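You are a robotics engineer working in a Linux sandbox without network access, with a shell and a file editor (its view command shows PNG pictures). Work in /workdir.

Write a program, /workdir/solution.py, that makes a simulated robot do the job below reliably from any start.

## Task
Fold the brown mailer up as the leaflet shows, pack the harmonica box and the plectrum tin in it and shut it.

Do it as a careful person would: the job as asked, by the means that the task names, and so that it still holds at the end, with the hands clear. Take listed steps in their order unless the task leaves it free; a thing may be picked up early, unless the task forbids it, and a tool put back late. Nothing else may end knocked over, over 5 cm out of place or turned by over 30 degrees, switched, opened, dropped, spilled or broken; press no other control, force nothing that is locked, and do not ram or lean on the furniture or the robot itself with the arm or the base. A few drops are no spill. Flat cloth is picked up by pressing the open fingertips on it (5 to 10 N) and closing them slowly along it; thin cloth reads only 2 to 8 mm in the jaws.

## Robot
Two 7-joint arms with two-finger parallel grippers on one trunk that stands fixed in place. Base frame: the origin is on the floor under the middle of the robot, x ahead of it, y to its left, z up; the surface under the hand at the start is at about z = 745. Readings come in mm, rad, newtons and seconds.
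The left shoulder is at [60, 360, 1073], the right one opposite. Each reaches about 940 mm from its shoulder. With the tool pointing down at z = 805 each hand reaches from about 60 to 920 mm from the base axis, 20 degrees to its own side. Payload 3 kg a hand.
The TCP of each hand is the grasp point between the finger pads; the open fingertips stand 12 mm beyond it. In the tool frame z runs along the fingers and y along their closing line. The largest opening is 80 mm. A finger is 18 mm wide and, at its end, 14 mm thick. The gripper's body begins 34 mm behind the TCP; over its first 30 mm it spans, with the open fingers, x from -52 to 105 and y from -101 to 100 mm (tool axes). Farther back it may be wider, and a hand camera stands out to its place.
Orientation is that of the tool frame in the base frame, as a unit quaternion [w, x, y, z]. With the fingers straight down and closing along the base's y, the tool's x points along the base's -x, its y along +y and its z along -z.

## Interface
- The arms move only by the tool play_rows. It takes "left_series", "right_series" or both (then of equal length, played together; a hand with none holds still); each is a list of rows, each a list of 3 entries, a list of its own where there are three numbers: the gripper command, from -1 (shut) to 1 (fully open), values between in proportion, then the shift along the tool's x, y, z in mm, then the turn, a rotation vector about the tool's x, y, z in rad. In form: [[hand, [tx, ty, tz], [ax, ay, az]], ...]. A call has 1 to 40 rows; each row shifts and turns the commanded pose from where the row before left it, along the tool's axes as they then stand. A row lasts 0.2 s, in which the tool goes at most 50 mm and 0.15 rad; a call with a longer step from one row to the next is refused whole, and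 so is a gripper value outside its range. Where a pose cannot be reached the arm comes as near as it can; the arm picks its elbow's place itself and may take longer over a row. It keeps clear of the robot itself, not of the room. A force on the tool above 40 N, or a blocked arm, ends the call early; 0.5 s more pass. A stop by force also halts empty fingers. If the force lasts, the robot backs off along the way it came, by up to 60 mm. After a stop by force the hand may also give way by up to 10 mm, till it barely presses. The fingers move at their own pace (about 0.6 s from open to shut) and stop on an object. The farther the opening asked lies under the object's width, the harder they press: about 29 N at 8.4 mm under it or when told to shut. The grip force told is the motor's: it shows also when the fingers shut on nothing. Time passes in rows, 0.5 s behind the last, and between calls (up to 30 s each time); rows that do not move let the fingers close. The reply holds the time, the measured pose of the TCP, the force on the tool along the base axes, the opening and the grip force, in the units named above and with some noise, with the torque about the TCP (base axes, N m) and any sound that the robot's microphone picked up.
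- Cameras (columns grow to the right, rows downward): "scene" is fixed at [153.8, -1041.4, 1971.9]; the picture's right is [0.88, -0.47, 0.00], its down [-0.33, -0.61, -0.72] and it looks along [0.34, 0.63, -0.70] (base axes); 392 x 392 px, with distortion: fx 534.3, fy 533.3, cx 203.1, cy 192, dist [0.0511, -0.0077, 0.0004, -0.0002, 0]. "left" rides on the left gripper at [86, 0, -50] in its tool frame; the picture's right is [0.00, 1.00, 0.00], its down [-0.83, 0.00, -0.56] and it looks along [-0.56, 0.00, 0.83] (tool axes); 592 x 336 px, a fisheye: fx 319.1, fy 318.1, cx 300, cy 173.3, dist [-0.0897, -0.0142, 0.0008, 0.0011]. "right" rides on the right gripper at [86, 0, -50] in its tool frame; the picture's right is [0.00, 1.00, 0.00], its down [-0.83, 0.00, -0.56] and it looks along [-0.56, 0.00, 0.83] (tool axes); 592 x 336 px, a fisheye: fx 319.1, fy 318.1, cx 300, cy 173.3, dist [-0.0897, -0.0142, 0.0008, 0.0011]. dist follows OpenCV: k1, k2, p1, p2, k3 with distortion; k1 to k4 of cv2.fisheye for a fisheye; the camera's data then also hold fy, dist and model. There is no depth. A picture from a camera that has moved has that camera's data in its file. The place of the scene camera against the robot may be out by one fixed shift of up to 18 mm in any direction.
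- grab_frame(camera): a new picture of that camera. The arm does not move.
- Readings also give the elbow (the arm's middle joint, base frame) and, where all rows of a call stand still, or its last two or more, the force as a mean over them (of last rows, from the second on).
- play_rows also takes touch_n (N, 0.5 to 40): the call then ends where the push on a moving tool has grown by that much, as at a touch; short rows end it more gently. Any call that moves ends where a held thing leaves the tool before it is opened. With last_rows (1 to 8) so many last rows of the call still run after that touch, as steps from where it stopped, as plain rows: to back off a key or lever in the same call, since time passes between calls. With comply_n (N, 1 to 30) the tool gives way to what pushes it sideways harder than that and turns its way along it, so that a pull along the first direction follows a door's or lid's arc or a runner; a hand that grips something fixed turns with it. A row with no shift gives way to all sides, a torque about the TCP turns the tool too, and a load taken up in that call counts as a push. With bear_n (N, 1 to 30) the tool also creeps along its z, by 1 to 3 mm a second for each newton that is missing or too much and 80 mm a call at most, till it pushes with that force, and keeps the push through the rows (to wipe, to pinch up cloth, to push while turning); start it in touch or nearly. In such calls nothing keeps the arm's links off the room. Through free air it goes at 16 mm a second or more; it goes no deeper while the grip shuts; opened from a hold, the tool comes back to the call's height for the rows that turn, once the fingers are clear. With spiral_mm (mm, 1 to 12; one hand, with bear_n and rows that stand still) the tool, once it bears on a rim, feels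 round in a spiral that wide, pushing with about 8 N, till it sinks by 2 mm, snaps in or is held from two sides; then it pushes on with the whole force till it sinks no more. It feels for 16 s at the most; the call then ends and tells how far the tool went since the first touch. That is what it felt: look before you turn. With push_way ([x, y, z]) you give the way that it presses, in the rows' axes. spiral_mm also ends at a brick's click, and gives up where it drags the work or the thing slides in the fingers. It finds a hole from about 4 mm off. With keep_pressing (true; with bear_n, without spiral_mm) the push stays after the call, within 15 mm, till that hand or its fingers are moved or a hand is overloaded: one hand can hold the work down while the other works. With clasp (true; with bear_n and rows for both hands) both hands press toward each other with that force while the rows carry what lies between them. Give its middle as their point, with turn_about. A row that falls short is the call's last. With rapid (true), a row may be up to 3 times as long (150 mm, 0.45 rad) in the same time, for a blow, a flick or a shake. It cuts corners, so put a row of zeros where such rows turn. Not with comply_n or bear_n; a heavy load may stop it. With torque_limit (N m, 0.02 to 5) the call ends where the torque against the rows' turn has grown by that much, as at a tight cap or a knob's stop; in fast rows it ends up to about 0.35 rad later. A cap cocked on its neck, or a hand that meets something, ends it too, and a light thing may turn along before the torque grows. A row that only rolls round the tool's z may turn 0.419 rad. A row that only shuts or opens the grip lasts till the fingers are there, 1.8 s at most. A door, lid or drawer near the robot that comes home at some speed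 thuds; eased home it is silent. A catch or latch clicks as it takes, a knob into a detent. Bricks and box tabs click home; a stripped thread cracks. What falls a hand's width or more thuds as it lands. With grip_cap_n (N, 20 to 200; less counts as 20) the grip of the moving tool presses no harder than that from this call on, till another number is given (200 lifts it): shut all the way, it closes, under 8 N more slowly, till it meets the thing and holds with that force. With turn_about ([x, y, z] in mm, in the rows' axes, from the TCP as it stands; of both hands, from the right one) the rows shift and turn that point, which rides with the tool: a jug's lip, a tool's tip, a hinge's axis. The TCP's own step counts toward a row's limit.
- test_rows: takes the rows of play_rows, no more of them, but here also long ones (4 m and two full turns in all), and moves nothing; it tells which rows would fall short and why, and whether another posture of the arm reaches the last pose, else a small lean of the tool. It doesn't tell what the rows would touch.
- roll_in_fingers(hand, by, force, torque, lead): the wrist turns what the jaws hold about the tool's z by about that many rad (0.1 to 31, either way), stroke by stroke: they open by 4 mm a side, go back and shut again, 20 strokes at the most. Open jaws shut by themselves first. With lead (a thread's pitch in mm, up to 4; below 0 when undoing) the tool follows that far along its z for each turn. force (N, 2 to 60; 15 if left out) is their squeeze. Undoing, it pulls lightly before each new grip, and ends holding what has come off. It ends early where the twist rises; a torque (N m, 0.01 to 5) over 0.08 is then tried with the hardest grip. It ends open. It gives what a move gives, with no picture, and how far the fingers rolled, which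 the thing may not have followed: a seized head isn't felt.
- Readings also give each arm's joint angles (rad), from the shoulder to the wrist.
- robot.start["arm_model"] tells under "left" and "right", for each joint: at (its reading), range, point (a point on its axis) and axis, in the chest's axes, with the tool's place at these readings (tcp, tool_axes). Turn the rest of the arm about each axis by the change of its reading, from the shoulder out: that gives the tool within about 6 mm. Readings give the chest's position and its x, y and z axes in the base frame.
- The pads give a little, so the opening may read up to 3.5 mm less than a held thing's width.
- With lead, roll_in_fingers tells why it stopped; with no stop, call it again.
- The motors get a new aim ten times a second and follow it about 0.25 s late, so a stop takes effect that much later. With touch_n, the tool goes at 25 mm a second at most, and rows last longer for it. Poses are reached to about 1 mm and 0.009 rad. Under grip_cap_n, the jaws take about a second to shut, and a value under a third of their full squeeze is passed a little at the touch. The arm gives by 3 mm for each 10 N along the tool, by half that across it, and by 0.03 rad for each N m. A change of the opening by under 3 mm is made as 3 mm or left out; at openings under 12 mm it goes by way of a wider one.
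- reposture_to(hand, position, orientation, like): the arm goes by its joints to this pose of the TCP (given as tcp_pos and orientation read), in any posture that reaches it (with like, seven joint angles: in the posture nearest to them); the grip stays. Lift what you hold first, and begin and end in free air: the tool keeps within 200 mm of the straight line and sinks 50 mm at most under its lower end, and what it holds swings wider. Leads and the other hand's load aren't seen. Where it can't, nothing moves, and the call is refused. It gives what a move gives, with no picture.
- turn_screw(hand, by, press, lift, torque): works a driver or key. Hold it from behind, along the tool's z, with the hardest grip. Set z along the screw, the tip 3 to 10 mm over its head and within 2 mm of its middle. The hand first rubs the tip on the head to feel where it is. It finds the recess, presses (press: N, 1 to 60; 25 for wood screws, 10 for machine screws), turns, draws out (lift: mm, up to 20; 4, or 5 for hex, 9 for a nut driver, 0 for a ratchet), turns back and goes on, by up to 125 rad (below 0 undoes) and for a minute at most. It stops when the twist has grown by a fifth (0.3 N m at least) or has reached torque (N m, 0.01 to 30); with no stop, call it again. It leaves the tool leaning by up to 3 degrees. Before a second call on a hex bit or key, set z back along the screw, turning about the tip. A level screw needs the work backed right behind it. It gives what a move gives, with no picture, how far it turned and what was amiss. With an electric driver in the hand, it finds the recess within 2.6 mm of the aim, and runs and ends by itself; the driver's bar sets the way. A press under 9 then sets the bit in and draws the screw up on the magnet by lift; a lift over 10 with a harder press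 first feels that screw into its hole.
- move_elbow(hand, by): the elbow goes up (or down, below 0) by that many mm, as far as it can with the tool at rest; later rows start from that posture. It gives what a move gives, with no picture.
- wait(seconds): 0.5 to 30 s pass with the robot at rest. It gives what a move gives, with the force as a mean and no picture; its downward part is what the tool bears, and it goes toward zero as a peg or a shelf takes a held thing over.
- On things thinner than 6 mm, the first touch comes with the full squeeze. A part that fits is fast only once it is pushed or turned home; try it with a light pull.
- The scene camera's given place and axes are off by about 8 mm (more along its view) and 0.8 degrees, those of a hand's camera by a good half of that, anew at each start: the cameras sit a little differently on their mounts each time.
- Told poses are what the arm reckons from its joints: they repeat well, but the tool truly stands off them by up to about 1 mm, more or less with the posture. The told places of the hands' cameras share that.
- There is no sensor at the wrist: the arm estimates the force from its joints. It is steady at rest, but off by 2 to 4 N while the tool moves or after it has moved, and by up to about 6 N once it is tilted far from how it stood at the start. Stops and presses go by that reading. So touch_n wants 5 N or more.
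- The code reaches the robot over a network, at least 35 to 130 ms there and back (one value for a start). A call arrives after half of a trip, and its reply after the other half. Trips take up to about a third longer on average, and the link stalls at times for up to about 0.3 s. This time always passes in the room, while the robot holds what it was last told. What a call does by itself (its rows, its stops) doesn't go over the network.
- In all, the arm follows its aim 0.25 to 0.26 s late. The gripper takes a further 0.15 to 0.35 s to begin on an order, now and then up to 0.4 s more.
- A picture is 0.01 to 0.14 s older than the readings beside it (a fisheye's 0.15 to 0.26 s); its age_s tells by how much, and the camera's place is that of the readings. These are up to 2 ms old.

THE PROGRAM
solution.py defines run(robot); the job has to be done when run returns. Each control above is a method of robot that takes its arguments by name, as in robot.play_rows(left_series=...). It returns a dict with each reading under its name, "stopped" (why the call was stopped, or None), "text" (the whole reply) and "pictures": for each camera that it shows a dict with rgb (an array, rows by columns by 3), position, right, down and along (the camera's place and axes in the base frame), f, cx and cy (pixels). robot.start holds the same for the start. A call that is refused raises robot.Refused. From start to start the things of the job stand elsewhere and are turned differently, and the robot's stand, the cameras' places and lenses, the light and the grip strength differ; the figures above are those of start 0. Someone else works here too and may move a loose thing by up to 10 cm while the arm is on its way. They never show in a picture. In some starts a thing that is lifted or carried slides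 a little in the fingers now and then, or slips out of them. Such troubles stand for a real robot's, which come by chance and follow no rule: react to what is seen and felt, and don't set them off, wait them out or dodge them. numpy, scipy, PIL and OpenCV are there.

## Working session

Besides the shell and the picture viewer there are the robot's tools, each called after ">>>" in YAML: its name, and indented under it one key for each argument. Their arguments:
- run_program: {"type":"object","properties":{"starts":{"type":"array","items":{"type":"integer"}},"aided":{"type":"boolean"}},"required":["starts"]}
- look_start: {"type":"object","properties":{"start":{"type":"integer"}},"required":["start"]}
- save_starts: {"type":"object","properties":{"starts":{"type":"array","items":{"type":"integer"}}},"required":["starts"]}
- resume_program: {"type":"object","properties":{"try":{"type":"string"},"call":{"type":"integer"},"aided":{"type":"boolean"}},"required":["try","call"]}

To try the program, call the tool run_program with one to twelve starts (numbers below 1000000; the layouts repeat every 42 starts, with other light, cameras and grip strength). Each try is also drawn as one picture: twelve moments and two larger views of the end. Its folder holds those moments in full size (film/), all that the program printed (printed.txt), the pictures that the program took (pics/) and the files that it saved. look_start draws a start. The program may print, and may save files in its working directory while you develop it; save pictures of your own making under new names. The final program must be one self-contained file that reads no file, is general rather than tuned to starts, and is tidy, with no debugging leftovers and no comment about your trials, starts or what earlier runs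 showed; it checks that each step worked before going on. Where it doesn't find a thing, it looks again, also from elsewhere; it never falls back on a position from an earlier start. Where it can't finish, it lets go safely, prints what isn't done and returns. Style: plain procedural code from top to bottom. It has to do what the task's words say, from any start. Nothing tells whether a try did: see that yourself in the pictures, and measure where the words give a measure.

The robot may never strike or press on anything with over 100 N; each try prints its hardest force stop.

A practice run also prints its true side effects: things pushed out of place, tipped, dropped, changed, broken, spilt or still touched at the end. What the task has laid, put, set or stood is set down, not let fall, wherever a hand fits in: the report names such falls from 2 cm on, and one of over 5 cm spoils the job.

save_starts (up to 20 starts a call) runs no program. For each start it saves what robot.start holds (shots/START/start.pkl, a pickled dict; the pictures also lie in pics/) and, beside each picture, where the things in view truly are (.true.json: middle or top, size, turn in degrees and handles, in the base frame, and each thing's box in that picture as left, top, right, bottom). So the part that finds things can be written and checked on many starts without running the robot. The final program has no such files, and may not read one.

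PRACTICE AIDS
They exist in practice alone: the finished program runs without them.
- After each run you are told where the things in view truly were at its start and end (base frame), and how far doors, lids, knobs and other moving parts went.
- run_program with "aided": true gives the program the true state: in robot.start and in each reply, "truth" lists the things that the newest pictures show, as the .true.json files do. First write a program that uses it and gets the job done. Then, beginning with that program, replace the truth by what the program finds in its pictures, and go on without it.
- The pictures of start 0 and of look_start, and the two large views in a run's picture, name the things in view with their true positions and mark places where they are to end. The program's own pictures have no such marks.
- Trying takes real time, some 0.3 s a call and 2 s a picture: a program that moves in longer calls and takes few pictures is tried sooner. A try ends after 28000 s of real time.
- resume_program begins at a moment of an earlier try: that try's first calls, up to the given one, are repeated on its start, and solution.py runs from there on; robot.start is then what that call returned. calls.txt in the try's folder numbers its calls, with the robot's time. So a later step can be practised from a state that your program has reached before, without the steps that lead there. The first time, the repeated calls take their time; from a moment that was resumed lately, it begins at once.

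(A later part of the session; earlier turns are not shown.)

```bash
cd /workdir && cat p/2_sight.py
```

```text
# ---------------------------------------------------------------- the shapes of the things

def rectangle(x0, x1, y0, y1):
    return [(x0, y0), (x1, y0), (x1, y1), (x0, y1)]


def mailer_panels():
    """The flat blank: each panel's parent, a point and the axis of its crease, and its outline."""
    ear = [(85, 59.5), (136, 59.5), (136, 101), (112, 116), (85, 116)]
    wing = [(77, 122), (95, 127), (112, 142), (130, 168), (130, 203), (77, 222)]
    tuck = [(-72, 229.5), (72, 229.5), (72, 270), (66, 280), (56, 286), (-56, 286), (-66, 280), (-72, 270)]
    panels = {
        "floor": (None, None, None, rectangle(-88, 88, -56.5, 56.5)),
        "front": ("floor", (0, -56.5, 0), (-1, 0, 0), rectangle(-85, 85, -119, -56.5)),
        "back": ("floor", (0, 56.5, 0), (1, 0, 0), rectangle(-85, 85, 56.5, 120)),
        "lid": ("back", (0, 120, 0), (1, 0, 0), rectangle(-77, 77, 120, 229.5)),
        "tuck": ("lid", (0, 229.5, 0), (1, 0, 0), tuck),
    }
    for side, sign in (("right ", 1), ("left ", -1)):
        for name, parent, crease, outline in (
                ("front ear", "front", 85, [(x, -y) for x, y in ear]),
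                ("back ear", "back", 85, ear),
                ("wing", "lid", 77, wing),
                ("outer", "floor", 88, rectangle(88, 151.5, -58, 58)),
                ("top", side + "outer", 151.5, rectangle(151.5, 158, -53, 53)),
                ("inner", side + "top", 158, [(158, -53), (218.3, -50), (218.3, 50), (158, 53)])):
            panels[side + name] = (parent, (sign * crease, 0, 0), (0, -sign, 0),
                                   [(sign * x, y) for x, y in outline])
    return panels


def face(corners):
    """The edges of a convex face, repeated to make eight."""
    corners = np.array(corners, float)
    return np.resize(np.stack([corners, np.roll(corners, -1, 0)], 1), (8, 2, 3))


def slab(length, width, top):
    foot = rectangle(-length / 2, length / 2, -width / 2, width / 2)
    sides = [face([(*a, 0), (*b, 0), (*b, top), (*a, top)]) for a, b in zip(foot, foot[1:] + foot[:1])]
    return np.array(sides + [face([(*corner, top) for corner in foot])])


PANELS = mailer_panels()
PANEL_FACES = {name: np.array([face([(x, y, z) for x, y in panel[3]]) for z in (-1.5, 1.5)])
               for name, panel in PANELS.items()}
TIN, HARMONICA = "plectrum tin", "harmonica box"
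SIZES = {TIN: (79, 51, 19), HARMONICA: (105, 34, 22)}
ITEM_FACES = {name: slab(*size) for name, size in SIZES.items()}


def faces_of(name, state):
    """The faces of a thing in the base frame.

    The mailer's state holds the angle of each crease, an item's the height where its colour begins.
    """
    if name in SIZES:
        lowest = min(state.get("foot", 0), SIZES[name][2] - 1)
        faces = np.maximum(ITEM_FACES[name], [-np.inf, -np.inf, lowest]) + [0, 0, state.get("z", 0)]
    else:
        tipped = rx(-state.get("tip", 0))
        poses = {"floor": (tipped, [0, 56.5, 1.5] - tipped @ [0, 56.5, 0])}
        for panel, (parent, point, axis, _) in PANELS.items():
            if parent:
                axes, origin = poses[parent]
                folded = axes @ spin(axis, state.get(panel, 0))
                poses[panel] = (folded, origin + (axes - folded) @ point)
        faces = np.concatenate([PANEL_FACES[panel] @ axes.T + origin for panel, (axes, origin) in poses.items()])
    return faces @ rz(state["yaw"]).T + [state["x"], state["y"], TABLE]


# ---------------------------------------------------------------- pictures

# Colours as (log red/green, log green/blue) against the table's own, and how far they may stray.
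COLOURS = {"table": ((0, 0), 0.08), "mailer": ((0.33, 0.16), 0.10),
           TIN: ((0.9, 0.15), 0.36), HARMONICA: ((-0.11, -0.38), 0.15)}
CELL = 4
GRID = np.stack(np.meshgrid(np.arange(160, 1080, CELL), np.arange(-720, 720, CELL), indexing="ij"), -1)


def make_view(hand, picture):
    """A picture with its colours sorted. A camera's first picture tells how it shows the green table."""
    logs = np.log(cv2.GaussianBlur(picture["rgb"].astype(np.float32), (0, 0), 0.8) + 4)
    chroma = logs[..., :2] - logs[..., 1:]
    lit = logs.mean(2) > 3
    if hand not in S.green:
        tints = chroma[lit & (chroma[..., 0] < 0)]
        S.green[hand] = np.percentile(tints, [30, 50], axis=0).diagonal()
        for radius in (0.15, 0.1, 0.06, 0.06):
            S.green[hand] = np.median(tints[np.linalg.norm(tints - S.green[hand], axis=1) < radius], 0)
    chroma = chroma - S.green[hand]
    masks = {name: lit & (np.linalg.norm(chroma - colour, axis=2) < radius)
             for name, (colour, radius) in COLOURS.items()}
    return dict(picture, hand=hand, chroma=chroma, masks=masks)


def shoot(hand):
    return make_view(hand, S.robot.grab_frame(camera=hand)["pictures"][hand])


def camera(view, mount=None):
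    """The place and axes of a view's camera, corrected for how it sits on its mount."""
    mount = S.mount[view["hand"]] if mount is None else mount
    axes = np.column_stack([view["right"], view["down"], view["along"]])
    return view["position"] + axes @ mount[:3], axes @ rx(mount[3]) @ ry(mount[4]) @ rz(mount[5])


def fisheye(view, angle):
    return angle * np.polyval([*view["dist"][3::-1], 1], angle ** 2)


def pixels_of(view, points):
    eye, axes = camera(view)
    x, y, z = np.moveaxis((points - eye) @ axes, -1, 0)
    radius = np.hypot(x, y) + 1e-9
    scale = fisheye(view, np.minimum(np.arctan2(radius, z), 1.35)) / radius
    return x * scale * view["f"] + view["cx"], y * scale * view["fy"] + view["cy"]


def rays_of(view, pixels):
    """Unit rays through (column, row) pixels, in the camera's axes."""
    flat = (pixels - [view["cx"], view["cy"]]) / [view["f"], view["fy"]]
    radius = np.linalg.norm(flat, axis=1) + 1e-9
    angles = np.linspace(0, 1.35, 200)
    angle = np.interp(radius, fisheye(view, angles), angles)
    return np.column_stack([flat * (np.sin(angle) / radius)[:, None], np.cos(angle)])


def plan_view(views, name, height, grid=GRID):
    """The cells of a grid in which a view shows the colour at that height."""
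    points = np.dstack([grid, np.full(grid.shape[:2], TABLE + height)])
    seen = np.zeros(grid.shape[:2], bool)
    for view in views:
        columns, rows = np.float32(pixels_of(view, points))
        seen |= cv2.remap(view["masks"][name].astype(np.uint8), columns, rows, cv2.INTER_NEAREST) > 0
    return seen


def grow(mask, cells):
    return cv2.dilate(mask.astype(np.uint8), cv2.getStructuringElement(cv2.MORPH_ELLIPSE, (2 * cells + 1,) * 2)) > 0


def shrink(mask, cells):
    return ~grow(~mask, cells)


def blobs(mask):
    """The connected parts of a mask, largest first."""
    count, labels, stats, _ = cv2.connectedComponentsWithStats(mask.astype(np.uint8))
    return [labels == 1 + i for i in np.argsort(-stats[1:count, cv2.CC_STAT_AREA])[:4]]


def samples(view, name, centre, reach):
    """Rays near a place that meet the thing (+1), its outline (0) or the ground about it (-1)."""
    colour = np.array(COLOURS[name][0])
    score = view["chroma"] @ colour / (colour @ colour) - 0.55
    thing = shrink(view["masks"][name], 1)
    ground = shrink(view["masks"]["table"] | view["masks"]["mailer"] & (name in SIZES), 1)
    border = grow(thing, 4) & grow(ground, 4)
    outline = []
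    for down, right in ((0, 1), (1, 0)):
        after = np.roll(score, (-down, -right), (0, 1))
        rows, columns = np.nonzero(border & (score * after < 0))
        part = score[rows, columns] / (score - after)[rows, columns]
        outline.append(np.column_stack([columns + right * part, rows + down * part]))
    eye, axes = camera(view)
    toward = (np.array([*centre, TABLE + 10]) - eye) @ axes
    groups = []
    for pixels, most in ((np.argwhere(thing)[:, ::-1], 150), (np.vstack(outline), 450), (np.argwhere(ground)[:, ::-1], 300)):
        rays = rays_of(view, pixels)
        rays = rays[np.linalg.norm(np.cross(rays, toward), axis=1) < reach]
        groups.append(np.random.default_rng(0).permutation(rays)[:most])
    return view, np.vstack(groups), np.repeat([1, 0, -1], [len(rays) for rays in groups])


def misfits(faces, sampled, mounts=None):
    """By how many pixels each sample disagrees with the silhouette of the faces."""
    errors = []
    for view, rays, labels in sampled:
        eye, axes = camera(view, mounts[view["hand"]] if mounts else None)
        edges = (faces - eye) @ axes
        normals = np.cross(edges[:, :, 0], edges[:, :, 1])
        inward = np.where(np.sum(normals[:, 0] * edges.mean((1, 2)), 1) < 0, -1, 1)
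        normals *= inward[:, None, None] / np.linalg.norm(normals, axis=2, keepdims=True)
        outside = -(normals @ rays.T).min(1).max(0) * view["f"]
        errors.append(np.where(labels == 0, outside, np.maximum(labels * outside, 0)))
    return np.concatenate(errors)


def badness(errors, scale):
    return np.mean(errors ** 2 / (errors ** 2 + scale ** 2))


def solve(errors_at, start, spread, scales):
    """Robust least squares from coarse to fine, drawn toward the start by its spread."""
    values, prior = start.copy(), np.diag(1 / spread ** 2)
    for scale in scales:
        errors = errors_at(values)
        slopes = np.array([errors_at(values + step) - errors for step in 0.05 * np.eye(len(values))]) / 0.05
        weighted = slopes / (2 * scale * (1 + (errors / scale) ** 2)) ** 2
        values -= np.linalg.solve(weighted @ slopes.T + prior, weighted @ errors + prior @ (values - start))
    return values


def fit(name, guess, spread, sampled, coarse=15):
    """The state near a guess that suits the samples best, and the share of its outline that they miss."""
    def errors_at(values):
        return misfits(faces_of(name, {**guess, **dict(zip(spread, values))}), sampled)

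    values = solve(errors_at, np.array([guess.get(key, 0) for key in spread], float),
                   np.array(list(spread.values()), float), np.geomspace(coarse, 1.2, 12))
    errors, labels = errors_at(values), np.concatenate([labels for _, _, labels in sampled])
    wrong = np.sum(np.abs(errors[labels >= 0]) > 3) + np.sum(errors[labels < 0] > 3)
    return {**guess, **dict(zip(spread, values))}, wrong / max(np.sum(labels >= 0), 1) + (np.sum(labels == 0) < 25)


def best_fit(name, guesses, spread, sampled):
    """Fit from the likeliest of many guesses."""
    ranked = sorted(guesses, key=lambda guess: badness(misfits(faces_of(name, guess), sampled), 12))
    return min((fit(name, guess, spread, sampled) for guess in ranked[:3]), key=lambda result: result[1])


def find_item(name, views, z=0):
    """The state of the tin or the harmonica box, or None if the views do not show it."""
    length, width, height = SIZES[name]
    found = []
    for blob in blobs(shrink(grow(plan_view(views, name, z + height) & S.top, 6), 7)):
        x, y = GRID[blob].mean(0)
        if 0.15 < blob.sum() * CELL ** 2 / (length * width) < 2.5:
            guesses = [dict(x=x, y=y, z=z, yaw=yaw, foot=12) for yaw in range(0, 180, 15)]
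            sampled = [samples(view, name, (x, y), 85) for view in views]
            found.append(best_fit(name, guesses, dict(x=30, y=30, yaw=30, foot=5), sampled))
    state, missed = min(found, key=lambda result: result[1], default=(None, 1))
    return state if missed < 0.4 else None


def find_blank(views):
    """The state of the flat blank, or None if the views do not show it."""
    for blob in blobs(shrink(plan_view(views, "mailer", 3), 2))[:1]:
        middle = GRID[blob].mean(0)
        guesses = []
        for yaw in range(-180, 180, 10):
            x, y = middle - rz(yaw)[:2, 1] * 55
            guesses.append(dict(x=x, y=y, yaw=yaw))
        sampled = [samples(view, "mailer", middle, 270) for view in views]
        state, missed = best_fit("mailer", guesses, dict(x=40, y=40, yaw=15), sampled)
        if missed < 0.6:
            return state
    return None


def calibrate(views, blank):
    """Work out how each camera sits on its hand from views of the blank taken from different sides."""
    sampled = [samples(view, "mailer", (blank["x"], blank["y"]), 300) for view in views]

    def errors_at(values):
        return misfits(faces_of("mailer", dict(zip(("x", "y", "yaw"), values))), sampled,
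                       dict(left=values[3:9], right=values[9:]))

    values = solve(errors_at, np.r_[blank["x"], blank["y"], blank["yaw"], np.zeros(12)],
                   np.r_[20, 20, 5, [4, 4, 4, 0.5, 0.5, 0.5] * 2], np.geomspace(10, 0.8, 14))
    S.mount = dict(left=values[3:9], right=values[9:])
    return dict(zip(("x", "y", "yaw"), values))


def track(views, changed):
    """Bring the mailer's state up to date. `changed` gives the range of each angle that is in doubt."""
    spread = {**dict.fromkeys(list(PANELS)[1:], 4), **dict.fromkeys(changed, 12), "x": 8, "y": 8, "yaw": 3}
    sampled = [samples(view, "mailer", (S.mailer["x"], S.mailer["y"]), 330) for view in views]

    def refined(state):
        for coarse in (8, 3):
            for key, (low, high) in changed.items():
                options = [{**state, key: angle} for angle in np.arange(low, high + 1, 5.0)]
                state = min(options, key=lambda option: badness(misfits(faces_of("mailer", option), sampled), 6)
                            + 4e-5 * abs(option[key] - S.mailer.get(key, 0)))
            state, missed = fit("mailer", state, spread, sampled, coarse)
        return state, missed

    state, missed = refined(S.mailer)
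    if missed > 0.2:
        shifts = range(-100, 101, 25)
        guesses = [{**S.mailer, "x": S.mailer["x"] + x, "y": S.mailer["y"] + y, "yaw": S.mailer["yaw"] + yaw}
                   for x in shifts for y in shifts for yaw in (-15, 0, 15)]
        moved, _ = best_fit("mailer", guesses, dict(x=30, y=30, yaw=15), sampled)
        state, missed = min((state, missed), refined(moved), key=lambda result: result[1])
    if missed < 0.3:
        S.mailer = state
    return missed < 0.3
```

```bash
cd /workdir && cat mk x/shim.py rc lg; cat x/e.py; ls runs | tail -20
```

```text
#!/usr/bin/env python3
"""mk [final] [truth] [last=N] [resume=RUN:STEP] [verbose=f,g] [extra=file]: build solution.py"""
import sys,glob,pickle,base64,zlib,ast
o=dict((a.split('=')+[1])[:2] for a in sys.argv[1:])
src=''.join(open(f).read() for f in sorted(glob.glob('/workdir/p/[0-9]_*.py')))
if 'final' not in o:
    res=None
    if 'resume' in o:
        r,s=o['resume'].split(':'); d=glob.glob('/workdir/runs/*%s*'%r)[-1]; st=pickle.load(open(d+'/states.pkl','rb'))[int(s)]
        print('resume',d.split('/')[-1],'call',st['calls']); res=base64.b64encode(zlib.compress(pickle.dumps(st)))
    src+='\nUSE_TRUTH=%r; LAST=%d; VERBOSE=%r; RESUME=%r\n'%('truth' in o,int(o.get('last',99)),str(o.get('verbose','')).split(',') if 'verbose' in o else [],res)
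    if 'extra' in o: src+=open(o['extra']).read()
    src+=open('/workdir/x/shim.py').read()
ast.parse(src); open('/workdir/solution.py','w').write(src)


# ================================================================ DEV SHIM
import pickle, re, base64, zlib, traceback, time
np.set_printoptions(suppress=True, precision=1, linewidth=200)
D = SimpleNamespace(T={}, calls=0, views=[], old={}, states={}, rec=[], depth=0, fresh=set())
def print(*a):
    with open('log.txt', 'a') as f: f.write(' '.join(str(x) for x in a) + '\n')
LONG = {'front': 'front wall', 'back': 'back wall', 'lid': 'lid', 'tuck': 'tuck flap'}
SHORT = {'front': 'F', 'back': 'B', 'lid': 'L', 'tuck': 'T'}
for _s in HANDS:
    for _a, _b, _c in (('front ear', 'front ear', 'fe'), ('back ear', 'back ear', 'be'), ('wing', 'lid wing', 'w'), ('outer', 'outer wall', 'o'), ('top', 'wall top', 't'), ('inner', 'inner wall', 'i')):
        LONG[_s + ' ' + _a] = _s + ' ' + _b; SHORT[_s + ' ' + _a] = _s[0] + _c
def d_truth(r):
    for t in r.get('truth') or []: D.T[t['name'].replace('brown mailer ', '')] = t
    D.fresh = {t['name'].replace('brown mailer ', '') for t in r.get('truth') or []} or D.fresh
def d_state(name='brown mailer'):
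    if name not in D.T: return None
    t = D.T[name]; s = dict(x=t['centre'][0], y=t['centre'][1], yaw=t['yaw'])
    if name == 'brown mailer':
        s.update({k: D.T[v]['now'] for k, v in LONG.items() if v in D.T}, tip=t['tilt'] if t['tilt'] > 8 else 0)
        if s['tip']: s['x'], s['y'] = placed(s, (0, -56.5 * (1 - cos_sin(s['tip'])[0])))
    return s
def d_diff(s, t, per=360):
    if s is None or t is None: return 'None'
    e = rz(t['yaw'])[:2, :2].T @ [s['x'] - t['x'], s['y'] - t['y']]
    return '%.1f,%.1f,%.1f' % (*e, wrap(s['yaw'] - t['yaw'], per))
def d_status(tag):
    s = '%d %.0fs %s%s' % (D.calls, S.reading['time_s'], '  ' * D.depth, tag)
    for h in HANDS:
        F = S.axes.T @ S.reading[h + '_wrist_force']; e = S.axes.T @ (measured(h)['tcp'] - S.aimed[h]['tcp']); w = opening(h); bits = ''
        if np.linalg.norm(F) > 6: bits += ' F%d,%d,%d' % tuple(np.round(F))
        if np.linalg.norm(e) > 3: bits += ' e%d,%d,%d' % tuple(np.round(e))
        if abs(w - S.jaw[h]) > 1.5: bits += ' w%.1f' % w
        if bits: s += ' |' + h[0] + bits
    t = d_state()
    if t:
        ch = ['%s=%.0f' % (SHORT[k], t[k]) for k in SHORT if k in t and abs(t[k] - D.old.get(k, 0)) > 2.5]
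        for k in SHORT:
            if k in t and abs(t[k] - D.old.get(k, 0)) > 2.5: D.old[k] = t[k]
        if ch: s += ' > ' + ' '.join(ch)
        m = D.T['brown mailer']; c = S.axes.T @ (np.array(m['centre']) - S.origin) - [0, 0, 1]; dy = wrap(m['yaw'] - S.yaw)
        if hasattr(S, 'place') and (np.abs(c).max() > 2.5 or abs(dy) > 1.5 or m['tilt'] > 2): s += ' M%d,%d,%d y%d t%d' % (*np.round(c), dy, m['tilt'])
    return s
class DRobot:
    def __init__(s, robot): s.r = robot; s.start = robot.start; s.Refused = robot.Refused; d_truth(robot.start)
    def __getattr__(s, name):
        def call(**k):
            D.calls += 1; r = getattr(s.r, name)(**k); d_truth(r)
            if name != 'grab_frame':
                extra = [re.sub(r'out of reach, approached as far as the arm can|the arm would|\(1 is at the shoulder.*?\)|\(the readings are.*', '', l)[:110] for l in r['text'].split('\n') if l and not l.startswith(('left_', 'right_', 'chest', 'time_s', 'left joints', 'right joints', 'stops so far'))]
                if extra: print('   !! call', D.calls, extra)
            return r
        return call
def d_wrap(name, after=None, quiet=False):
    f = globals()[name]
    def g(*a, **k):
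        D.depth += not quiet
        try: out = f(*a, **k)
        finally: D.depth -= not quiet
        if after: out = after(out, *a, **k)
        if not quiet: print(d_status(name + ('-' if S.side < 0 else '') + (' ' + a[0][:4] if a and isinstance(a[0], str) else '')))
        return out
    globals()[name] = g
def d_shot(view, hand):
    D.views.append(dict(call=D.calls, hand=hand, pic={k: v for k, v in view.items() if k not in ('chroma', 'masks')}, truth=dict(D.T), fresh=set(D.fresh), belief=dict(getattr(S, 'mailer', {})), items=dict(S.items), mount=dict(S.mount), green=dict(S.green), side=S.side))
    return view
def d_track(ok, views, changed):
    t = d_state(); D.views[-1]['changed'] = changed; D.views[-1]['n'] = len(views)
    if t:
        off = ['%s %.0f/%.0f' % (SHORT.get(k, k), S.mailer.get(k, 0), t[k]) for k in list(SHORT) + ['tip'] if k in t and (k in changed or abs(S.mailer.get(k, 0) - t[k]) > 7) and (k == 'tip' or LONG[k] in D.fresh)]
        print('      seen', 'ok' if ok else 'LOST', '%.2f' % D.missed, d_diff(S.mailer, t), '; '.join(off))
        if USE_TRUTH:
            if not ok or max(abs(float(v)) for v in d_diff(S.mailer, t).split(',')) > 3.5: S.mailer.update(x=t['x'], y=t['y'], yaw=t['yaw'])
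            S.mailer.update({k: v for k, v in t.items() if k in LONG and LONG[k] in D.fresh and abs(S.mailer.get(k, 0) - v) > 7}); return True
    else: print('      seen', ok, '%.2f' % D.missed, {SHORT.get(k, k): round(v) for k, v in S.mailer.items() if k in changed or k in ('x', 'y', 'yaw')})
    return ok
def d_item(s, name, views, z=0):
    if len(views) == 1 or s is None: print('      item', name[:4], d_diff(s, d_state(name), 180), 'true', D.T.get(name, {}).get('centre'), D.T.get(name, {}).get('tilt'))
    return s
def d_blank(s, views):
    print('      blank', s and np.round(list(s.values())), d_diff(s, d_state())); return s
def d_move(ok, *a, **k):
    if VERBOSE and any(f.name in VERBOSE for f in traceback.extract_stack()[-5:]): print(d_status('.'))
    D.rec.append(dict(call=D.calls, T=dict(D.T), r={k: v for k, v in S.reading.items() if k.startswith(('left', 'right', 'time'))}))
    return ok
def d_survey(out):
    print('      edge %.0f place' % S.edge, [int(v) for v in S.place.values()], d_diff(S.mailer, d_state())); return out
def d_push(out, start, end, corners):
    print('      push to', np.round(list(end.values())), corners); return out
def d_fit(out, *a):
    D.missed = out[1]; return out
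d_wrap('fit', d_fit, True); d_wrap('shoot', d_shot, True); d_wrap('track', d_track, True); d_wrap('find_item', d_item, True); d_wrap('find_blank', d_blank, True); d_wrap('move', d_move, True)
d_wrap('survey', d_survey); d_wrap('push_blank', d_push, True)
for _n in ('pick park carry start_back_wall fold_front_wall fold_back_wall fold_back_ear fold_front_ear hold_flap hold_leaning_front hold_upright_front straighten_walls '
           'raise_side_wall roll_inner_wall latch_inner_wall fold_wing hold_top fold_tuck shut_lid back_off seek free_card').split(): d_wrap(_n)
def run(robot):
    begin(DRobot(robot)); first = 0
    if RESUME:
        st = pickle.loads(zlib.decompress(base64.b64decode(RESUME))); first = st.pop('step'); D.calls = st.pop('calls'); D.T = {**st.pop('T'), **D.T}; vars(S).update(st)
    try:
        for i, (step, what) in enumerate(STEPS):
            if i < first: continue
            D.states[i] = dict({k: v for k, v in vars(S).items() if k not in ('robot', 'reading')}, step=i, calls=D.calls, T=dict(D.T)); D.states[i] = pickle.loads(pickle.dumps(D.states[i]))
            if i >= LAST: break
            print('#### step', i, step.__name__, 'from call', D.calls); globals()[step.__name__]()
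        else:
            print('DONE')
            if D.T: S.robot.grab_frame(camera='scene'); D.old = {}; print(d_status('end'), [np.round(S.axes.T @ (np.array(D.T[k]['centre']) - S.origin)) for k in SIZES if k in D.T])
    except (RuntimeError, robot.Refused) as trouble:
        print(d_status('FAILED %s' % trouble)); print(' < '.join('%s:%d' % (f.name, f.lineno) for f in traceback.extract_tb(trouble.__traceback__)[::-1] if f.name != 'g'))
    except Exception:
        print('CRASH', traceback.format_exc())
    finally:
        pickle.dump(D.views, open('views.pkl', 'wb')); pickle.dump(D.states, open('states.pkl', 'wb')); pickle.dump(D.rec, open('rec.pkl', 'wb'))
def d_adopt(call, frame=None, jaw=None):
    D.calls = call; S.aimed = {h: measured(h) for h in HANDS}; S.jaw = {h: opening(h) for h in HANDS}; S.jaw.update(jaw or {})
    S.robot.grab_frame(camera='scene'); S.mailer = d_state(); set_frame(*(frame or (S.mailer['x'], S.mailer['y'], S.mailer['yaw'])))
    for k in SIZES: S.items[k] = d_state(k) or S.items[k]
def d_rel(tag, panel='front wall', h='right'):
    S.robot.grab_frame(camera=h); m = measured(h); t = D.T[panel]
    print(d_status(tag), 'w%.1f' % opening(h), m['axes'].T @ (np.array(t['centre']) - m['tcp']), t['now'])
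#!/usr/bin/env python3
"""rc RUN_startS from to [ref call]: per-move record in the mailer frame of the reference call"""
import sys,pickle,glob,numpy as np
from scipy.spatial.transform import Rotation as Rot
np.set_printoptions(suppress=True,precision=1,linewidth=220)
d=glob.glob('/workdir/runs/*%s'%sys.argv[1])[-1]; rec=pickle.load(open(d+'/rec.pkl','rb')); a,b=map(int,sys.argv[2:4]); J='j' in sys.argv
SH={'front wall':'F','back wall':'B','lid':'L','tuck flap':'T'}
for s in ('left','right'):
    for n,c in (('front ear','fe'),('back ear','be'),('lid wing','w'),('outer wall','o'),('wall top','t'),('inner wall','i')): SH[s+' '+n]=s[0]+c
m=[e for e in rec if e['call']<=a][-1]['T']['brown mailer']; Q=Rot.from_euler('z',m['yaw'],degrees=True).as_matrix(); O=np.array([*m['centre'][:2],745]); old={}
print('frame',O,m['yaw'])
for e in rec:
    ang={SH[k]:v['now'] for k,v in e['T'].items() if k in SH}
    if a<=e['call']<=b:
        r=e['r']; s='%d %.0fs'%(e['call'],r['time_s'])
        for h in ('left','right'):
            R=Rot.from_quat(np.roll(r[h+'_orientation'],-1)).as_matrix(); tip=Q.T@(np.array(r[h+'_tcp_pos'])+12*R[:,2]-O); F=Q.T@r[h+'_wrist_force']
            s+=' %s(%d,%d,%d)w%.0f'%(h[0],*np.round(tip),r[h+'_grip_width'])+(' F%d,%d,%d'%tuple(np.round(F)) if np.linalg.norm(F)>6 else '')
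            if J: s+=str(np.array(r[h+'_joint angles']))
        m=e['T']['brown mailer']; c=Q.T@(np.array(m['centre'])-O)
        s+=' M%d,%d,%d y%d t%d '%(*np.round(c),m['yaw'],m['tilt'])+' '.join('%s=%.0f'%(k,v) for k,v in ang.items() if abs(v-old.get(k,0))>2)
        print(s)
    if e['call']>=a: old.update({k:v for k,v in ang.items() if abs(v-old.get(k,0))>2})
#!/usr/bin/env python3
import sys,glob,re
a=sys.argv[1:]
ds=sorted(glob.glob('/workdir/runs/*'))
if a and not a[0].isdigit(): sel=[d for d in ds if a[0] in d]
else:
    last=ds[-1].split('/')[-1][:3]
    sel=[d for d in ds if d.split('/')[-1].startswith(last)]
    if a: sel=[d for d in sel if d.endswith('start'+a[0])]
for d in sel:
    print('==',d)
    try: print(open(d+'/log.txt').read())
    except Exception as e: print(e)
    try: print(''.join(open(d+'/printed.txt').readlines()[-8:]))
    except Exception: pass
def fold_end_walls():
    d_adopt(57, None, dict(right=0))
    d_rel('before')
    move(by('right', jaw=14), rest=4); d_rel('open')
    move(by('right', jaw=0), rest=4); d_rel('shut')
    move(by('right', jaw=36), rest=4); d_rel('open')
    move(by('right', jaw=0), rest=4); d_rel('shut')
    move(by('right', jaw=36), rest=4); d_rel('open')
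    raise RuntimeError('end')
041_start81
042_start106
042_start110
042_start123
042_start72
042_start86
042_start95
043_start106
044_start106
045_start106
046_start106
047_start86
048_start128
048_start133
048_start137
048_start140
048_start148
048_start152
048_start165
048_start324
```

```bash
cd /workdir && for s in 128 133 137 140 148 152 324; do echo "== $s"; sed -n '/step 3/,$p' runs/048_start$s/log.txt | cut -c1-220 | head -14; done; tail -25 runs/048_start165/log.txt | cut -c1-200
```

```text
== 128
#### step 3 fold_side_walls from call 112
116 271s hold_leaning_front |l w2.8 |r F1,-3,16 e0,2,6 > F=82
121 287s straighten_walls |l F-1,-1,8 e0,1,3 w2.8 > F=92 B=91
      seen ok 0.05 0.2,-0.4,-0.1 B 91/91
   !! call 128 ['stopped in row 11 (right hand): the force on the tool passed its limit at 45 N ']
128 301s FAILED a move was cut short: stopped in row 11 (right hand): the force on the tool passed its limit at 45 N (the readings are from after the stop); the commanded pose is now the measured one |l e-11,4,3 w2.8 |r 
move:176 < raise_side_wall:1109 < fold_side_wall:1158 < fold_side_walls:1353 < run:1509
== 133
#### step 3 fold_side_walls from call 96
100 250s hold_leaning_front |l w2.8 |r F-2,0,16 e0,2,5 > F=82
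105 268s straighten_walls |l F1,-1,9 e1,1,3 w2.8 > F=92 B=90
      seen ok 0.05 -0.5,-0.2,-0.8 B 91/90
   !! call 112 ['stopped in row 11 (right hand): the force on the tool passed its limit at 50 N ']
112 283s FAILED a move was cut short: stopped in row 11 (right hand): the force on the tool passed its limit at 50 N (the readings are from after the stop); the commanded pose is now the measured one |l e-9,3,4 w2.8 > B=
move:176 < raise_side_wall:1109 < fold_side_wall:1158 < fold_side_walls:1353 < run:1509
== 137
#### step 3 fold_side_walls from call 123
127 318s hold_leaning_front |l w2.7 |r F3,-2,16 e0,2,6 > F=82
132 336s straighten_walls |l F-1,1,9 e0,1,3 w2.7 > F=92 B=90
      seen ok 0.03 0.7,-0.1,0.4 B 92/90
139 352s raise_side_wall |l F-2,-1,7 w3.1 > B=68 lbe=85 rfe=89 rw=8 ro=79 rt=13 ri=6 M-3,1,3 y0 t2
144 361s FAILED the inner wall is jammed |l F7,1,2 w3.1 |r F-18,-1,21 e-9,-2,11 w35.7 > ro=89 rt=27 ri=110
roll_inner_wall:1135 < fold_side_wall:1159 < fold_side_walls:1353 < run:1509
== 140
#### step 3 fold_side_walls from call 151
155 347s hold_leaning_front |l w3.0 |r F-1,-1,15 e0,1,4 > F=81
160 364s straighten_walls |l F0,-1,7 e0,0,3 w3.0 > F=92 B=90
      seen ok 0.06 1.2,-1.6,-0.1 B 92/90
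167 379s raise_side_wall |l F1,0,7 e0,1,3 w3.0 > lbe=85 rfe=89 ro=82 rt=13 ri=6
172 388s roll_inner_wall |l F1,-2,7 e0,0,3 w3.0 |r F-5,-1,3 > ro=89 rt=74 ri=96
186 416s FAILED the tabs of the right inner wall do not click home |l e0,0,3 w3.0 > rt=41 ri=100
latch_inner_wall:1154 < fold_side_wall:1160 < fold_side_walls:1353 < run:1509
== 148
#### step 3 fold_side_walls from call 96
100 251s hold_leaning_front |l w2.9 |r F0,-2,14 e0,2,5 > F=81
105 268s straighten_walls |l e0,0,3 w2.9 > F=92 B=90
      seen ok 0.04 0.8,-1.5,0.1 B 90/90
   !! call 112 ['stopped in row 11 (right hand): the force on the tool passed its limit at 45 N ']
112 282s FAILED a move was cut short: stopped in row 11 (right hand): the force on the tool passed its limit at 45 N (the readings are from after the stop); the commanded pose is now the measured one |l e-11,3,3 w2.9 |r 
move:176 < raise_side_wall:1109 < fold_side_wall:1158 < fold_side_walls:1353 < run:1509
== 152
#### step 3 fold_side_walls from call 113
117 274s hold_leaning_front |l w2.8 |r F0,-1,16 e0,1,6 > F=82
122 291s straighten_walls |l F0,-1,9 e0,1,3 w2.8 > F=92 B=91
      seen ok 0.03 0.6,0.2,-0.3 B 92/91
   !! call 129 ['stopped in row 11 (right hand): the force on the tool passed its limit at 49 N ']
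129 306s FAILED a move was cut short: stopped in row 11 (right hand): the force on the tool passed its limit at 49 N (the readings are from after the stop); the commanded pose is now the measured one |l e-9,1,3 w2.8 > B=
move:176 < raise_side_wall:1109 < fold_side_wall:1158 < fold_side_walls:1353 < run:1509
== 324
#### step 3 fold_side_walls from call 133
137 315s hold_leaning_front |l w2.9 |r F0,0,15 e0,1,6 > F=82
142 332s straighten_walls |l F0,1,7 w2.9 > F=92 B=91
      seen ok 0.05 0.3,1.4,0.0 B 92/91
149 347s raise_side_wall |l F0,1,7 e0,1,3 w2.9 > lbe=85 ro=6 rt=23
154 355s roll_inner_wall |l F0,1,8 e0,1,3 w2.9 > L=4 rfe=72 ro=2
   !! call 157 ['stopped in row 5 (right hand): the held thing left the tool; the commanded pose is now the measured one']
   !! call 161 ['stopped in row 5 (right hand): the held thing left the tool; the commanded pose is now the measured one']
168 381s FAILED the tabs of the right inner wall do not click home |l e0,1,4 w2.9 > B=69 lbe=82 rfe=68
latch_inner_wall:1154 < fold_side_wall:1160 < fold_side_walls:1353 < run:1509
Trouble while laying out: a move was cut short: out of reach
      blank [358. -71. -90.] 1.2,-0.5,0.1
   !! call 177 ['right hand : row 15 (row 15: the arm is stretched; short by 34.0 mm and 0.017 rad)']
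Trouble while laying out: a move was cut short: out of reach
      blank [358. -71. -90.] 1.1,-0.5,0.2
   !! call 186 ['right hand : row 15 (row 15: the arm is stretched; short by 34.0 mm and 0.017 rad)']
Trouble while laying out: a move was cut short: out of reach
      blank [357. -71. -90.] 1.2,-0.5,0.1
   !! call 195 ['right hand : row 15 (row 15: the arm is stretched; short by 34.0 mm and 0.017 rad)']
Trouble while laying out: a move was cut short: out of reach
      blank [357. -71. -90.] 1.2,-0.7,0.2
210 400s start_back_wall > B=22 M-4,1,1 y0 t0
      seen ok 0.06 0.9,-1.2,-0.3 tip -1/0
   !! call 221 ['stopped in row 4 (right hand): the force on the tool passed its limit at 40 N ']
Trouble with the front: a move was cut short: stopped in row 4 (right hand): the force on the tool passed its limit at 40 N (the readings are from after the stop); the commanded pose is now the measur
227 436s back_off > F=32 L=6 M2,45,0 y1 t0
      seen ok 0.05 0.5,-0.2,-0.3 F 31/32; tip -1/0
Trouble with the front: the front wall is not in the jaws
242 466s back_off > L=20 T=5
      seen ok 0.07 0.9,-0.4,-0.1 tip -1/0
Trouble with the front: the front wall is not in the jaws
257 495s back_off
      seen ok 0.07 1.0,-1.0,0.2 tip -1/0
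260 498s FAILED the front does not stay folded
fold:911 < fold_end_walls:1330 < run:1509
```

```bash
cd /workdir && cat hp.py; cat geo.py; cat dry.py
```

```text
"""helpers: exec all program parts for offline geometry"""
import sys; sys.path.insert(0,'/workdir')
import glob, geo, dev
from scipy.spatial import cKDTree
for f in sorted(glob.glob('/workdir/p/[0-9]_*.py')): exec(compile(open(f).read(),f,'exec'))
np.set_printoptions(precision=1,suppress=True,linewidth=170)
S.side=1; set_frame(0,0,0)
def HH(w,g=None): return (w['tcp']-[0,0,TABLE],w['axes'],max(3,w['jaw']) if g is None else g)
def gaps(a,b,lim=12):
    out=[]
    A={n:C@a[1].T+a[0] for n,C in geo.cloud(a[2]).items()}; B={n:cKDTree(C@b[1].T+b[0]) for n,C in geo.cloud(b[2]).items()}
    for n,C in A.items():
        for m,t in B.items():
            d=t.query(C,distance_upper_bound=lim)[0].min()
            if d<lim: out.append((round(d,1),n,m))
    return sorted(out)[:4]
"""offline geometry: blank model, hand model, clearances, drawing"""
import numpy as np, cv2
from scipy.spatial.transform import Rotation as Rot
A=lambda x: np.array(x,float)
def rx(a): return Rot.from_euler('x',a,degrees=True).as_matrix()
def ry(a): return Rot.from_euler('y',a,degrees=True).as_matrix()
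def rz(a): return Rot.from_euler('z',a,degrees=True).as_matrix()
def cs(a): return np.cos(np.radians(a)),np.sin(np.radians(a))
def ori(az,pitch=0,roll=0): return rz(az)@np.diag([1.,-1,-1])@ry(-pitch)@rx(roll)
def rect(x0,x1,y0,y1): return [(x0,y0),(x1,y0),(x1,y1),(x0,y1)]
ear=[(85,59.5),(133,59.5),(136,62.5),(136,101),(112,116),(85,116)]
wing=[(77+d,122+46*(d/53)**2) for d in np.linspace(0,53,7)]+[(130,203),(77,222)]
tuck=[(-72,229.5),(72,229.5)]+[(52+20*cs(a)[0],266+20*cs(a)[1]) for a in (0,30,60,90)]+[(-52+20*cs(a)[0],266+20*cs(a)[1]) for a in (90,120,150,180)]
# name: parent, hinge point, axis, outline
PAN={'floor':(None,None,None,rect(-88,88,-56.5,56.5)),
 'F':('floor',(0,-56.5),(-1,0),rect(-85,85,-119,-56.5)),'B':('floor',(0,56.5),(1,0),rect(-85,85,56.5,120)),
 'L':('B',(0,120),(1,0),rect(-77,77,120,229.5)),'T':('L',(0,229.5),(1,0),tuck)}
for n,s in (('r',1),('l',-1)):
    m=lambda P,t=1:[(s*x,t*y) for x,y in P]
    PAN[n+'fe']=('F',(85*s,0),(0,-s),m(ear,-1)); PAN[n+'be']=('B',(85*s,0),(0,-s),m(ear)); PAN[n+'w']=('L',(77*s,0),(0,-s),m(wing))
    PAN[n+'o']=('floor',(88*s,0),(0,-s),m(rect(88,151.5,-58,58))); PAN[n+'t']=(n+'o',(151.5*s,0),(0,-s),m(rect(151.5,158,-53,53)))
    PAN[n+'i']=(n+'t',(158*s,0),(0,-s),m([(158,-53),(218.3,-50),(218.3,50),(158,53)]))
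def poses(ang):
    T={}
    for n,(par,h,ax,_) in PAN.items():
        if par is None: T[n]=(np.eye(3),A([0,0,1.5])); continue
        Q=Rot.from_rotvec(A([*ax,0])*np.radians(ang.get(n,0))).as_matrix(); h=A([*h,0]); R,t=T[par]
        T[n]=(R@Q,t+R@(h-Q@h))
    return T
def pt(ang,n,x,y,z=0): R,t=poses(ang)[n]; return R@A([x,y,z])+t
def hexa(x,y0,y1,z,x2=None,y02=None,y12=None):
    a=[(x[0],y0,z[0]),(x[1],y0,z[0]),(x[1],y1,z[0]),(x[0],y1,z[0])]
    x2=x2 or x; y02=y0 if y02 is None else y02; y12=y1 if y12 is None else y12
    return A(a+[(x2[0],y02,z[1]),(x2[1],y02,z[1]),(x2[1],y12,z[1]),(x2[0],y12,z[1])])
FACES=[(0,1,2,3),(4,5,6,7),(0,1,5,4),(1,2,6,5),(2,3,7,6),(3,0,4,7)]
def parts(g):
    h=g/2; P={}
    for n,s in (('+',1),('-',-1)):
        P['tip'+n]=hexa((-8.8,8.8),s*h,s*(h+13.2),(12,-6))
        P['fl'+n]=hexa((-8.8,8.8),s*h,s*(h+14),(-6,-20),(-10.5,10.5),s*h,s*(h+26))
        P['ba'+n]=hexa((-10.5,10.5),s*h,s*(h+26),(-20,-34))
    P['body']=hexa((-22,22),-100,100,(-34,-48),(-29,29)); P['body2']=hexa((-29,29),-101,101,(-48,-100)); P['box']=hexa((-52,-28),-17,17,(-40,-85))
    P['cam']=hexa((75,105),-22,22,(-40,-75)); P['brk']=hexa((28,85),-15,15,(-60,-100))
    P['wr']=hexa((-40,40),-40,40,(-100,-150)); P['wr2']=hexa((-48,48),-48,48,(-150,-260))
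    return P
_c={}
def cloud(g):
    g=round(g,1)
    if g not in _c:
        out={}
        for n,V in parts(g).items():
            pts=[]; st=2 if n[:2] in('ti','fl','ba') else 4
            for f in FACES:
                a,b,c,d=V[list(f)]; u=np.linspace(0,1,int(np.linalg.norm(b-a)/st)+2)[:,None,None]; v=np.linspace(0,1,int(np.linalg.norm(d-a)/st)+2)[None,:,None]
                pts.append(((a*(1-u)+b*u)*(1-v)+(d*(1-u)+c*u)*v).reshape(-1,3))
            out[n]=np.vstack(pts)
        _c[g]=out
    return _c[g]
def H(p,R,tip=(0,0,12),g=80): return (A(p)-R@A(tip),R,g)
def polyd(P,poly):
    poly=A(poly); a=poly; b=np.roll(poly,-1,0); e=b-a; d=P[:,None]-a
    t=np.clip((d*e).sum(-1)/(e*e).sum(-1),0,1); dist=np.linalg.norm(d-t[...,None]*e,axis=-1).min(1)
    cr=e[:,0]*d[...,1]-e[:,1]*d[...,0]
    return np.where((cr>=0).all(1)|(cr<=0).all(1),0,dist)
def clear(hand,ang,lim=8,other=None):
    p,R,g=hand; T=poses(ang); out={}
    for n,C in cloud(g).items():
        C=C@R.T+p
        if C[:,2].min()<lim: out[n,'table']=C[:,2].min()
        for k,(Q,t) in T.items():
            L=(C-t)@Q; poly=A(PAN[k][3]); lo,hi=poly.min(0)-lim,poly.max(0)+lim
            L=L[(np.abs(L[:,2])<lim+1.5)&(L[:,0]>lo[0])&(L[:,0]<hi[0])&(L[:,1]>lo[1])&(L[:,1]<hi[1])]
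            if len(L):
                d2=polyd(L[:,:2],poly); dz=np.abs(L[:,2])-1.5
                d=np.where(d2>0,np.hypot(d2,np.maximum(dz,0)),dz).min()
                if d<lim: out[n,k]=d
    return out
def handgap(h1,h2):
    from scipy.spatial import cKDTree
    C=[np.vstack(list(cloud(g).values()))[::3]@R.T+p for p,R,g in (h1,h2)]
    return cKDTree(C[0]).query(C[1])[0].min()
def show(tag,hand,ang,lim=8,other=None):
    c=clear(hand,ang,lim); s=' '.join('%s/%s=%.0f'%(*k,v) for k,v in sorted(c.items(),key=lambda x:x[1]))
    if other is not None: s+=' | gap %.0f'%handgap(hand,other)
    print(tag,s)
def draw(hands,ang,az=-60,el=25,sc=1.0,size=(380,330),c=(20,20,90)):
    V=rz(-az-90); V=rx(el-90)@V
    polys=[]
    for k,(Q,t) in poses(ang).items():
        poly=A(PAN[k][3]); m=poly.mean(0)
        for a,b in zip(poly,np.roll(poly,-1,0)):
            for w0,w1 in ((0,.5),(.5,1)):
                tri=A([m+(a-m)*w0,m+(a-m)*w1,m+(b-m)*w1,m+(b-m)*w0]); polys.append((np.c_[tri,np.zeros(4)]@Q.T+t,(215,170,110),[1] if w1==1 else [],Q[:,2]))
    for (p,R,g),col in zip(hands,((120,160,255),(120,220,140))):
        for n,Vv in parts(g).items():
            Vv=Vv@R.T+p
            for f in FACES:
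                q=Vv[list(f)]; nn=np.cross(q[1]-q[0],q[3]-q[0]); polys.append((q,col,[0,1,2,3],nn/np.linalg.norm(nn)))
    im=np.full((size[1],size[0],3),255,np.uint8); zb=np.full(im.shape[:2],-1e9); yy,xx=np.mgrid[:size[1],:size[0]]
    for q,col,ed,nn in polys:
        s=(q-A(c))@V.T; uv=np.c_[size[0]/2+s[:,0]*sc,size[1]/2-s[:,1]*sc]; n=V@nn
        m=np.zeros(im.shape[:2],np.uint8); cv2.fillPoly(m,[np.round(uv).astype(np.int32)],1)
        for e in ed: cv2.line(m,tuple(np.round(uv[e]).astype(int)),tuple(np.round(uv[(e+1)%4]).astype(int)),2)
        z=np.full(zb.shape,s[:,2].mean()) if abs(n[2])<.05 else s[0,2]-(n[0]*((xx-size[0]/2)/sc-s[0,0])+n[1]*((size[1]/2-yy)/sc-s[0,1]))/n[2]
        z=np.clip(z,s[:,2].min(),s[:,2].max())+(m==2)*1.5
        k=(m>0)&(z>zb); zb[k]=z[k]; im[k]=A(col)*(.55+.45*abs(n@A([.3,.6,.74]))); im[k&(m==2)]=40
    return im
"""dry.py [layout ...] | place=x,y : kinematic dry run of the final program with stand-in vision"""
import sys,os,glob,traceback; sys.path.insert(0,'/workdir'); os.chdir('/tmp')
from kin import *
import geo
def segd(a,b,c,d):
    t=np.linspace(0,1,6)[:,None]; return np.linalg.norm((a+t*(b-a))[:,None]-(c+t*(d-c))[None],axis=-1).min()
class Fake:
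    class Refused(Exception): pass
    def __init__(s):
        s.q={h:MD[h][0].copy() for h in MD}; s.P={h:fk(h,s.q[h])[:2] for h in MD}; s.g={h:80 for h in MD}; s.t=0; s.w={}; s.start=s.rep()
    def rep(s):
        r=dict(time_s=s.t,heard='click, click',stopped=None,text='')
        for h in MD:
            q=Rot.from_matrix(s.P[h][1]).as_quat(); r.update({h+'_tcp_pos':s.P[h][0],h+'_orientation':np.roll(q,1),h+'_wrist_force':[0,0,0],h+'_grip_width':max(3,s.g[h])})
        return r
    def reposture_to(s,hand,position,orientation,like):
        s.P[hand]=(A(position),Rot.from_quat(np.roll(orientation,-1)).as_matrix()); s.q[hand]=ik(hand,*s.P[hand],A(like))[0]; return s.rep()
    def play_rows(s,**k):
        rows={h:k[h+'_series'] for h in MD if h+'_series' in k}; s.t+=.6
        st=[f for f in traceback.extract_stack()[:-2] if f.filename=='prog']; where='%s%s:%d'%(st[-1].name,'-'*(ns['S'].side<0),st[-1].lineno)
        def rec(kind,v,lim,x=''):
            if v<lim and v<s.w.get((where,kind),(1e9,))[0]: s.w[where,kind]=(v,x,i)
        for i in range(len(next(iter(rows.values())))):
            s.t+=.2
            for h in rows:
                g,d,a=rows[h][i]; assert np.linalg.norm(d)<=50 and np.linalg.norm(a)<=.15 and abs(g)<=1,where
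                p,R=s.P[h]; s.P[h]=(p+R@A(d),R@Rot.from_rotvec(a).as_matrix()); s.g[h]=round(40*g+40)
                s.q[h],e=ik(h,*s.P[h],s.q[h],10); rg=MD[h][1]; m=np.minimum(s.q[h]-rg[:,0],rg[:,1]-s.q[h])
                rec(h[0]+'j',m.min(),.08,m.argmin()+1); rec('err',-e,-4,h[0])
            pts={h:fk(h,s.q[h])[2] for h in MD}
            rec('wrists',np.linalg.norm(pts['left'][5]-pts['right'][5]),250); rec('armz',min(pts[h][5][2] for h in MD)-745,130)
            if np.linalg.norm(s.P['left'][0]-s.P['right'][0])<260: rec('hands',geo.handgap(*[(*s.P[h],s.g[h]) for h in MD]),6)
        return s.rep()
src=''.join(open(f).read() for f in sorted(glob.glob('/workdir/p/[0-9]_*.py'))); open('/tmp/all.py','w').write(src)
L=pickle.load(open('/workdir/layouts.pkl','rb'))
for arg in sys.argv[1:]:
    ns={}; exec(compile(src,'prog','exec'),ns); S=ns['S']; n,*opt=arg.split(','); n,*xy=n.split(':'); T=L[int(n)]; G=ns['GRID']
    g=lambda k:dict(x=T[k]['centre'][0],y=T[k]['centre'][1],yaw=T[k]['yaw'])
    edge,left=pickle.load(open('/workdir/tables.pkl','rb'))[int(n)]
    def survey():
        S.mailer=g('brown mailer'); S.items={k:g(k) for k in ns['SIZES']}; S.edge=edge; S.top=(G[...,0]>edge)&(G[...,1]<left)
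        S.clutter=(G[...,0]>edge+480)&(G[...,1]<left-130)&(G[...,1]>left-560)|S.top&(G[...,1]<left-760)
        S.place=dict(x=max(470,np.clip(480,edge+90,edge+160)),y=np.clip(0,left-380,left-300),yaw=-90); S.place.update(zip('xy',map(float,xy))); S.edge=min(edge,S.place['x']-90) if xy else edge; print('##',arg,edge,left,list(S.place.values()))
    def push(start,end,c,f=ns['push_blank']): f(start,end,c); S.mailer=dict(end); print('  push',np.round(list(end.values())),c)
    def park(name,spot,f=ns['park']): print('  park',name,spot); f(name,spot)
    ns.update(push_blank=push,park=park,shoot=lambda h:None,update_items=lambda v:None,find_blank=lambda v:S.mailer,track=lambda v,c:True,find_item=lambda n,v,z=0:dict(S.items[n]),has_item=lambda n:True,
              bear_down=lambda f:ns['move'](hold=ns['by'](ns['holder'](),(0,0,-7))),look_inside=lambda n,c=[0]:(ns['move'](ns['at']((45,0,200),ns['aim'](0,-12),jaw=80)),c.append(0),(0,30*(len(c)>2),0))[-1])
    ns['STEPS']=((survey,''),(ns['lay_out'],'')) if opt else ((survey,''),)+ns['STEPS'][1:]
    rb=Fake(); ns['run'](rb); print('  %.0fs'%rb.t,'; '.join('%s %s%s=%.2f@%d'%(w,k,x,v,i) for (w,k),(v,x,i) in rb.w.items()))
```

```bash
cd /workdir && sed -n '/step 1/,/step 3/p' runs/048_start133/log.txt | cut -c1-200; ./rc 048_start133 40 60 | cut -c1-200
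```

```text
#### step 1 fold_end_walls from call 6
      item plec -1.3,0.2,-0.4 true [694.0, -192.0, 754.0] 0
12 23s   pick plec |r w50.2 M-53,67,0 y-6 t0
13 28s   carry |r w50.2 M-53,67,0 y-6 t0
16 32s park plec M-53,67,0 y-6 t0
      blank [567.  54. -96.] -1.2,-0.3,0.1
      push to [458.  50. -90.] (1, 1)
      blank [458.  52. -90.] -1.5,-0.1,-0.3
39 82s start_back_wall > B=24
      seen ok 0.04 -0.6,0.0,0.0 tip -1/0
54 118s   free_card > F=62
55 120s fold_front_wall
      seen ok 0.04 -0.8,-0.0,-0.3 F 63/62; tip -2/0
61 132s hold_flap |l F-2,-1,15 e0,0,6
66 148s fold_back_wall |l F-2,0,15 e0,0,6 > B=72 L=7
      seen ok 0.06 0.0,-0.8,-0.5 B 71/72
#### step 2 fold_ears from call 68
72 170s fold_back_ear |l F0,0,15 e0,0,6 > B=56 rbe=92
      seen ok 0.03 -0.1,-1.0,-0.4 B 55/55; rbe 84/92
78 185s fold_front_ear |l F-2,-1,15 e0,1,6 > F=56 rfe=78
      seen ok 0.05 -0.2,0.2,-0.2 F 56/56; rfe 85/78
83 198s hold_flap- |l F-1,0,15 e0,1,6 |r F-1,-3,17 e0,1,5
88 220s fold_back_ear- |r F-1,-4,17 e0,1,5 > lbe=90
      seen ok 0.04 -1.2,-0.9,-0.1 B 54/54
94 234s fold_front_ear- |r F-1,-2,17 e0,2,5 > lfe=79
      seen ok 0.05 -1.1,0.3,-0.5 F 55/54; lfe 85/79
#### step 3 fold_side_walls from call 96
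frame [481.  53. 745.] -89.0
40 86s l(-189,-27,248)w80 r(191,-36,249)w80 M0,0,1 y-89 t0 B=24
45 96s l(-40,102,4)w80 r(39,-126,111)w60 M0,6,25 y-89 t24 
46 98s l(-40,102,4)w80 r(40,-88,51)w60 M0,6,25 y-89 t24 
47 100s l(-220,40,140)w80 r(40,-89,51)w60 M0,6,25 y-89 t24 
48 103s l(-220,40,140)w80 r(39,-89,52)w3 M1,-12,11 y-89 t10 F=47
49 106s l(-220,40,140)w80 r(40,-57,42)w3 M0,1,3 y-89 t2 F=87
50 108s l(-220,40,140)w80 r(39,-35,35)w3 M0,1,3 y-89 t1 F=123
51 111s l(-220,40,140)w80 r(39,-71,37)w3 M-1,1,2 y-89 t0 F=65
52 114s l(-220,40,140)w80 r(39,-72,38)w14 M-1,0,2 y-89 t0 F=62
53 116s l(-220,40,140)w80 r(39,-72,38)w3 M0,0,3 y-89 t1 F=65
54 118s l(-220,40,140)w80 r(39,-72,38)w40 M0,0,2 y-89 t0 F=62
55 120s l(-220,40,140)w80 r(200,-61,169)w40 M0,0,2 y-89 t0 
56 122s l(-190,-30,250)w80 r(190,-30,250)w80 M0,0,2 y-89 t0 
60 130s l(-196,1,10)w70 r(189,-30,250)w80 M0,0,2 y-89 t0 
```

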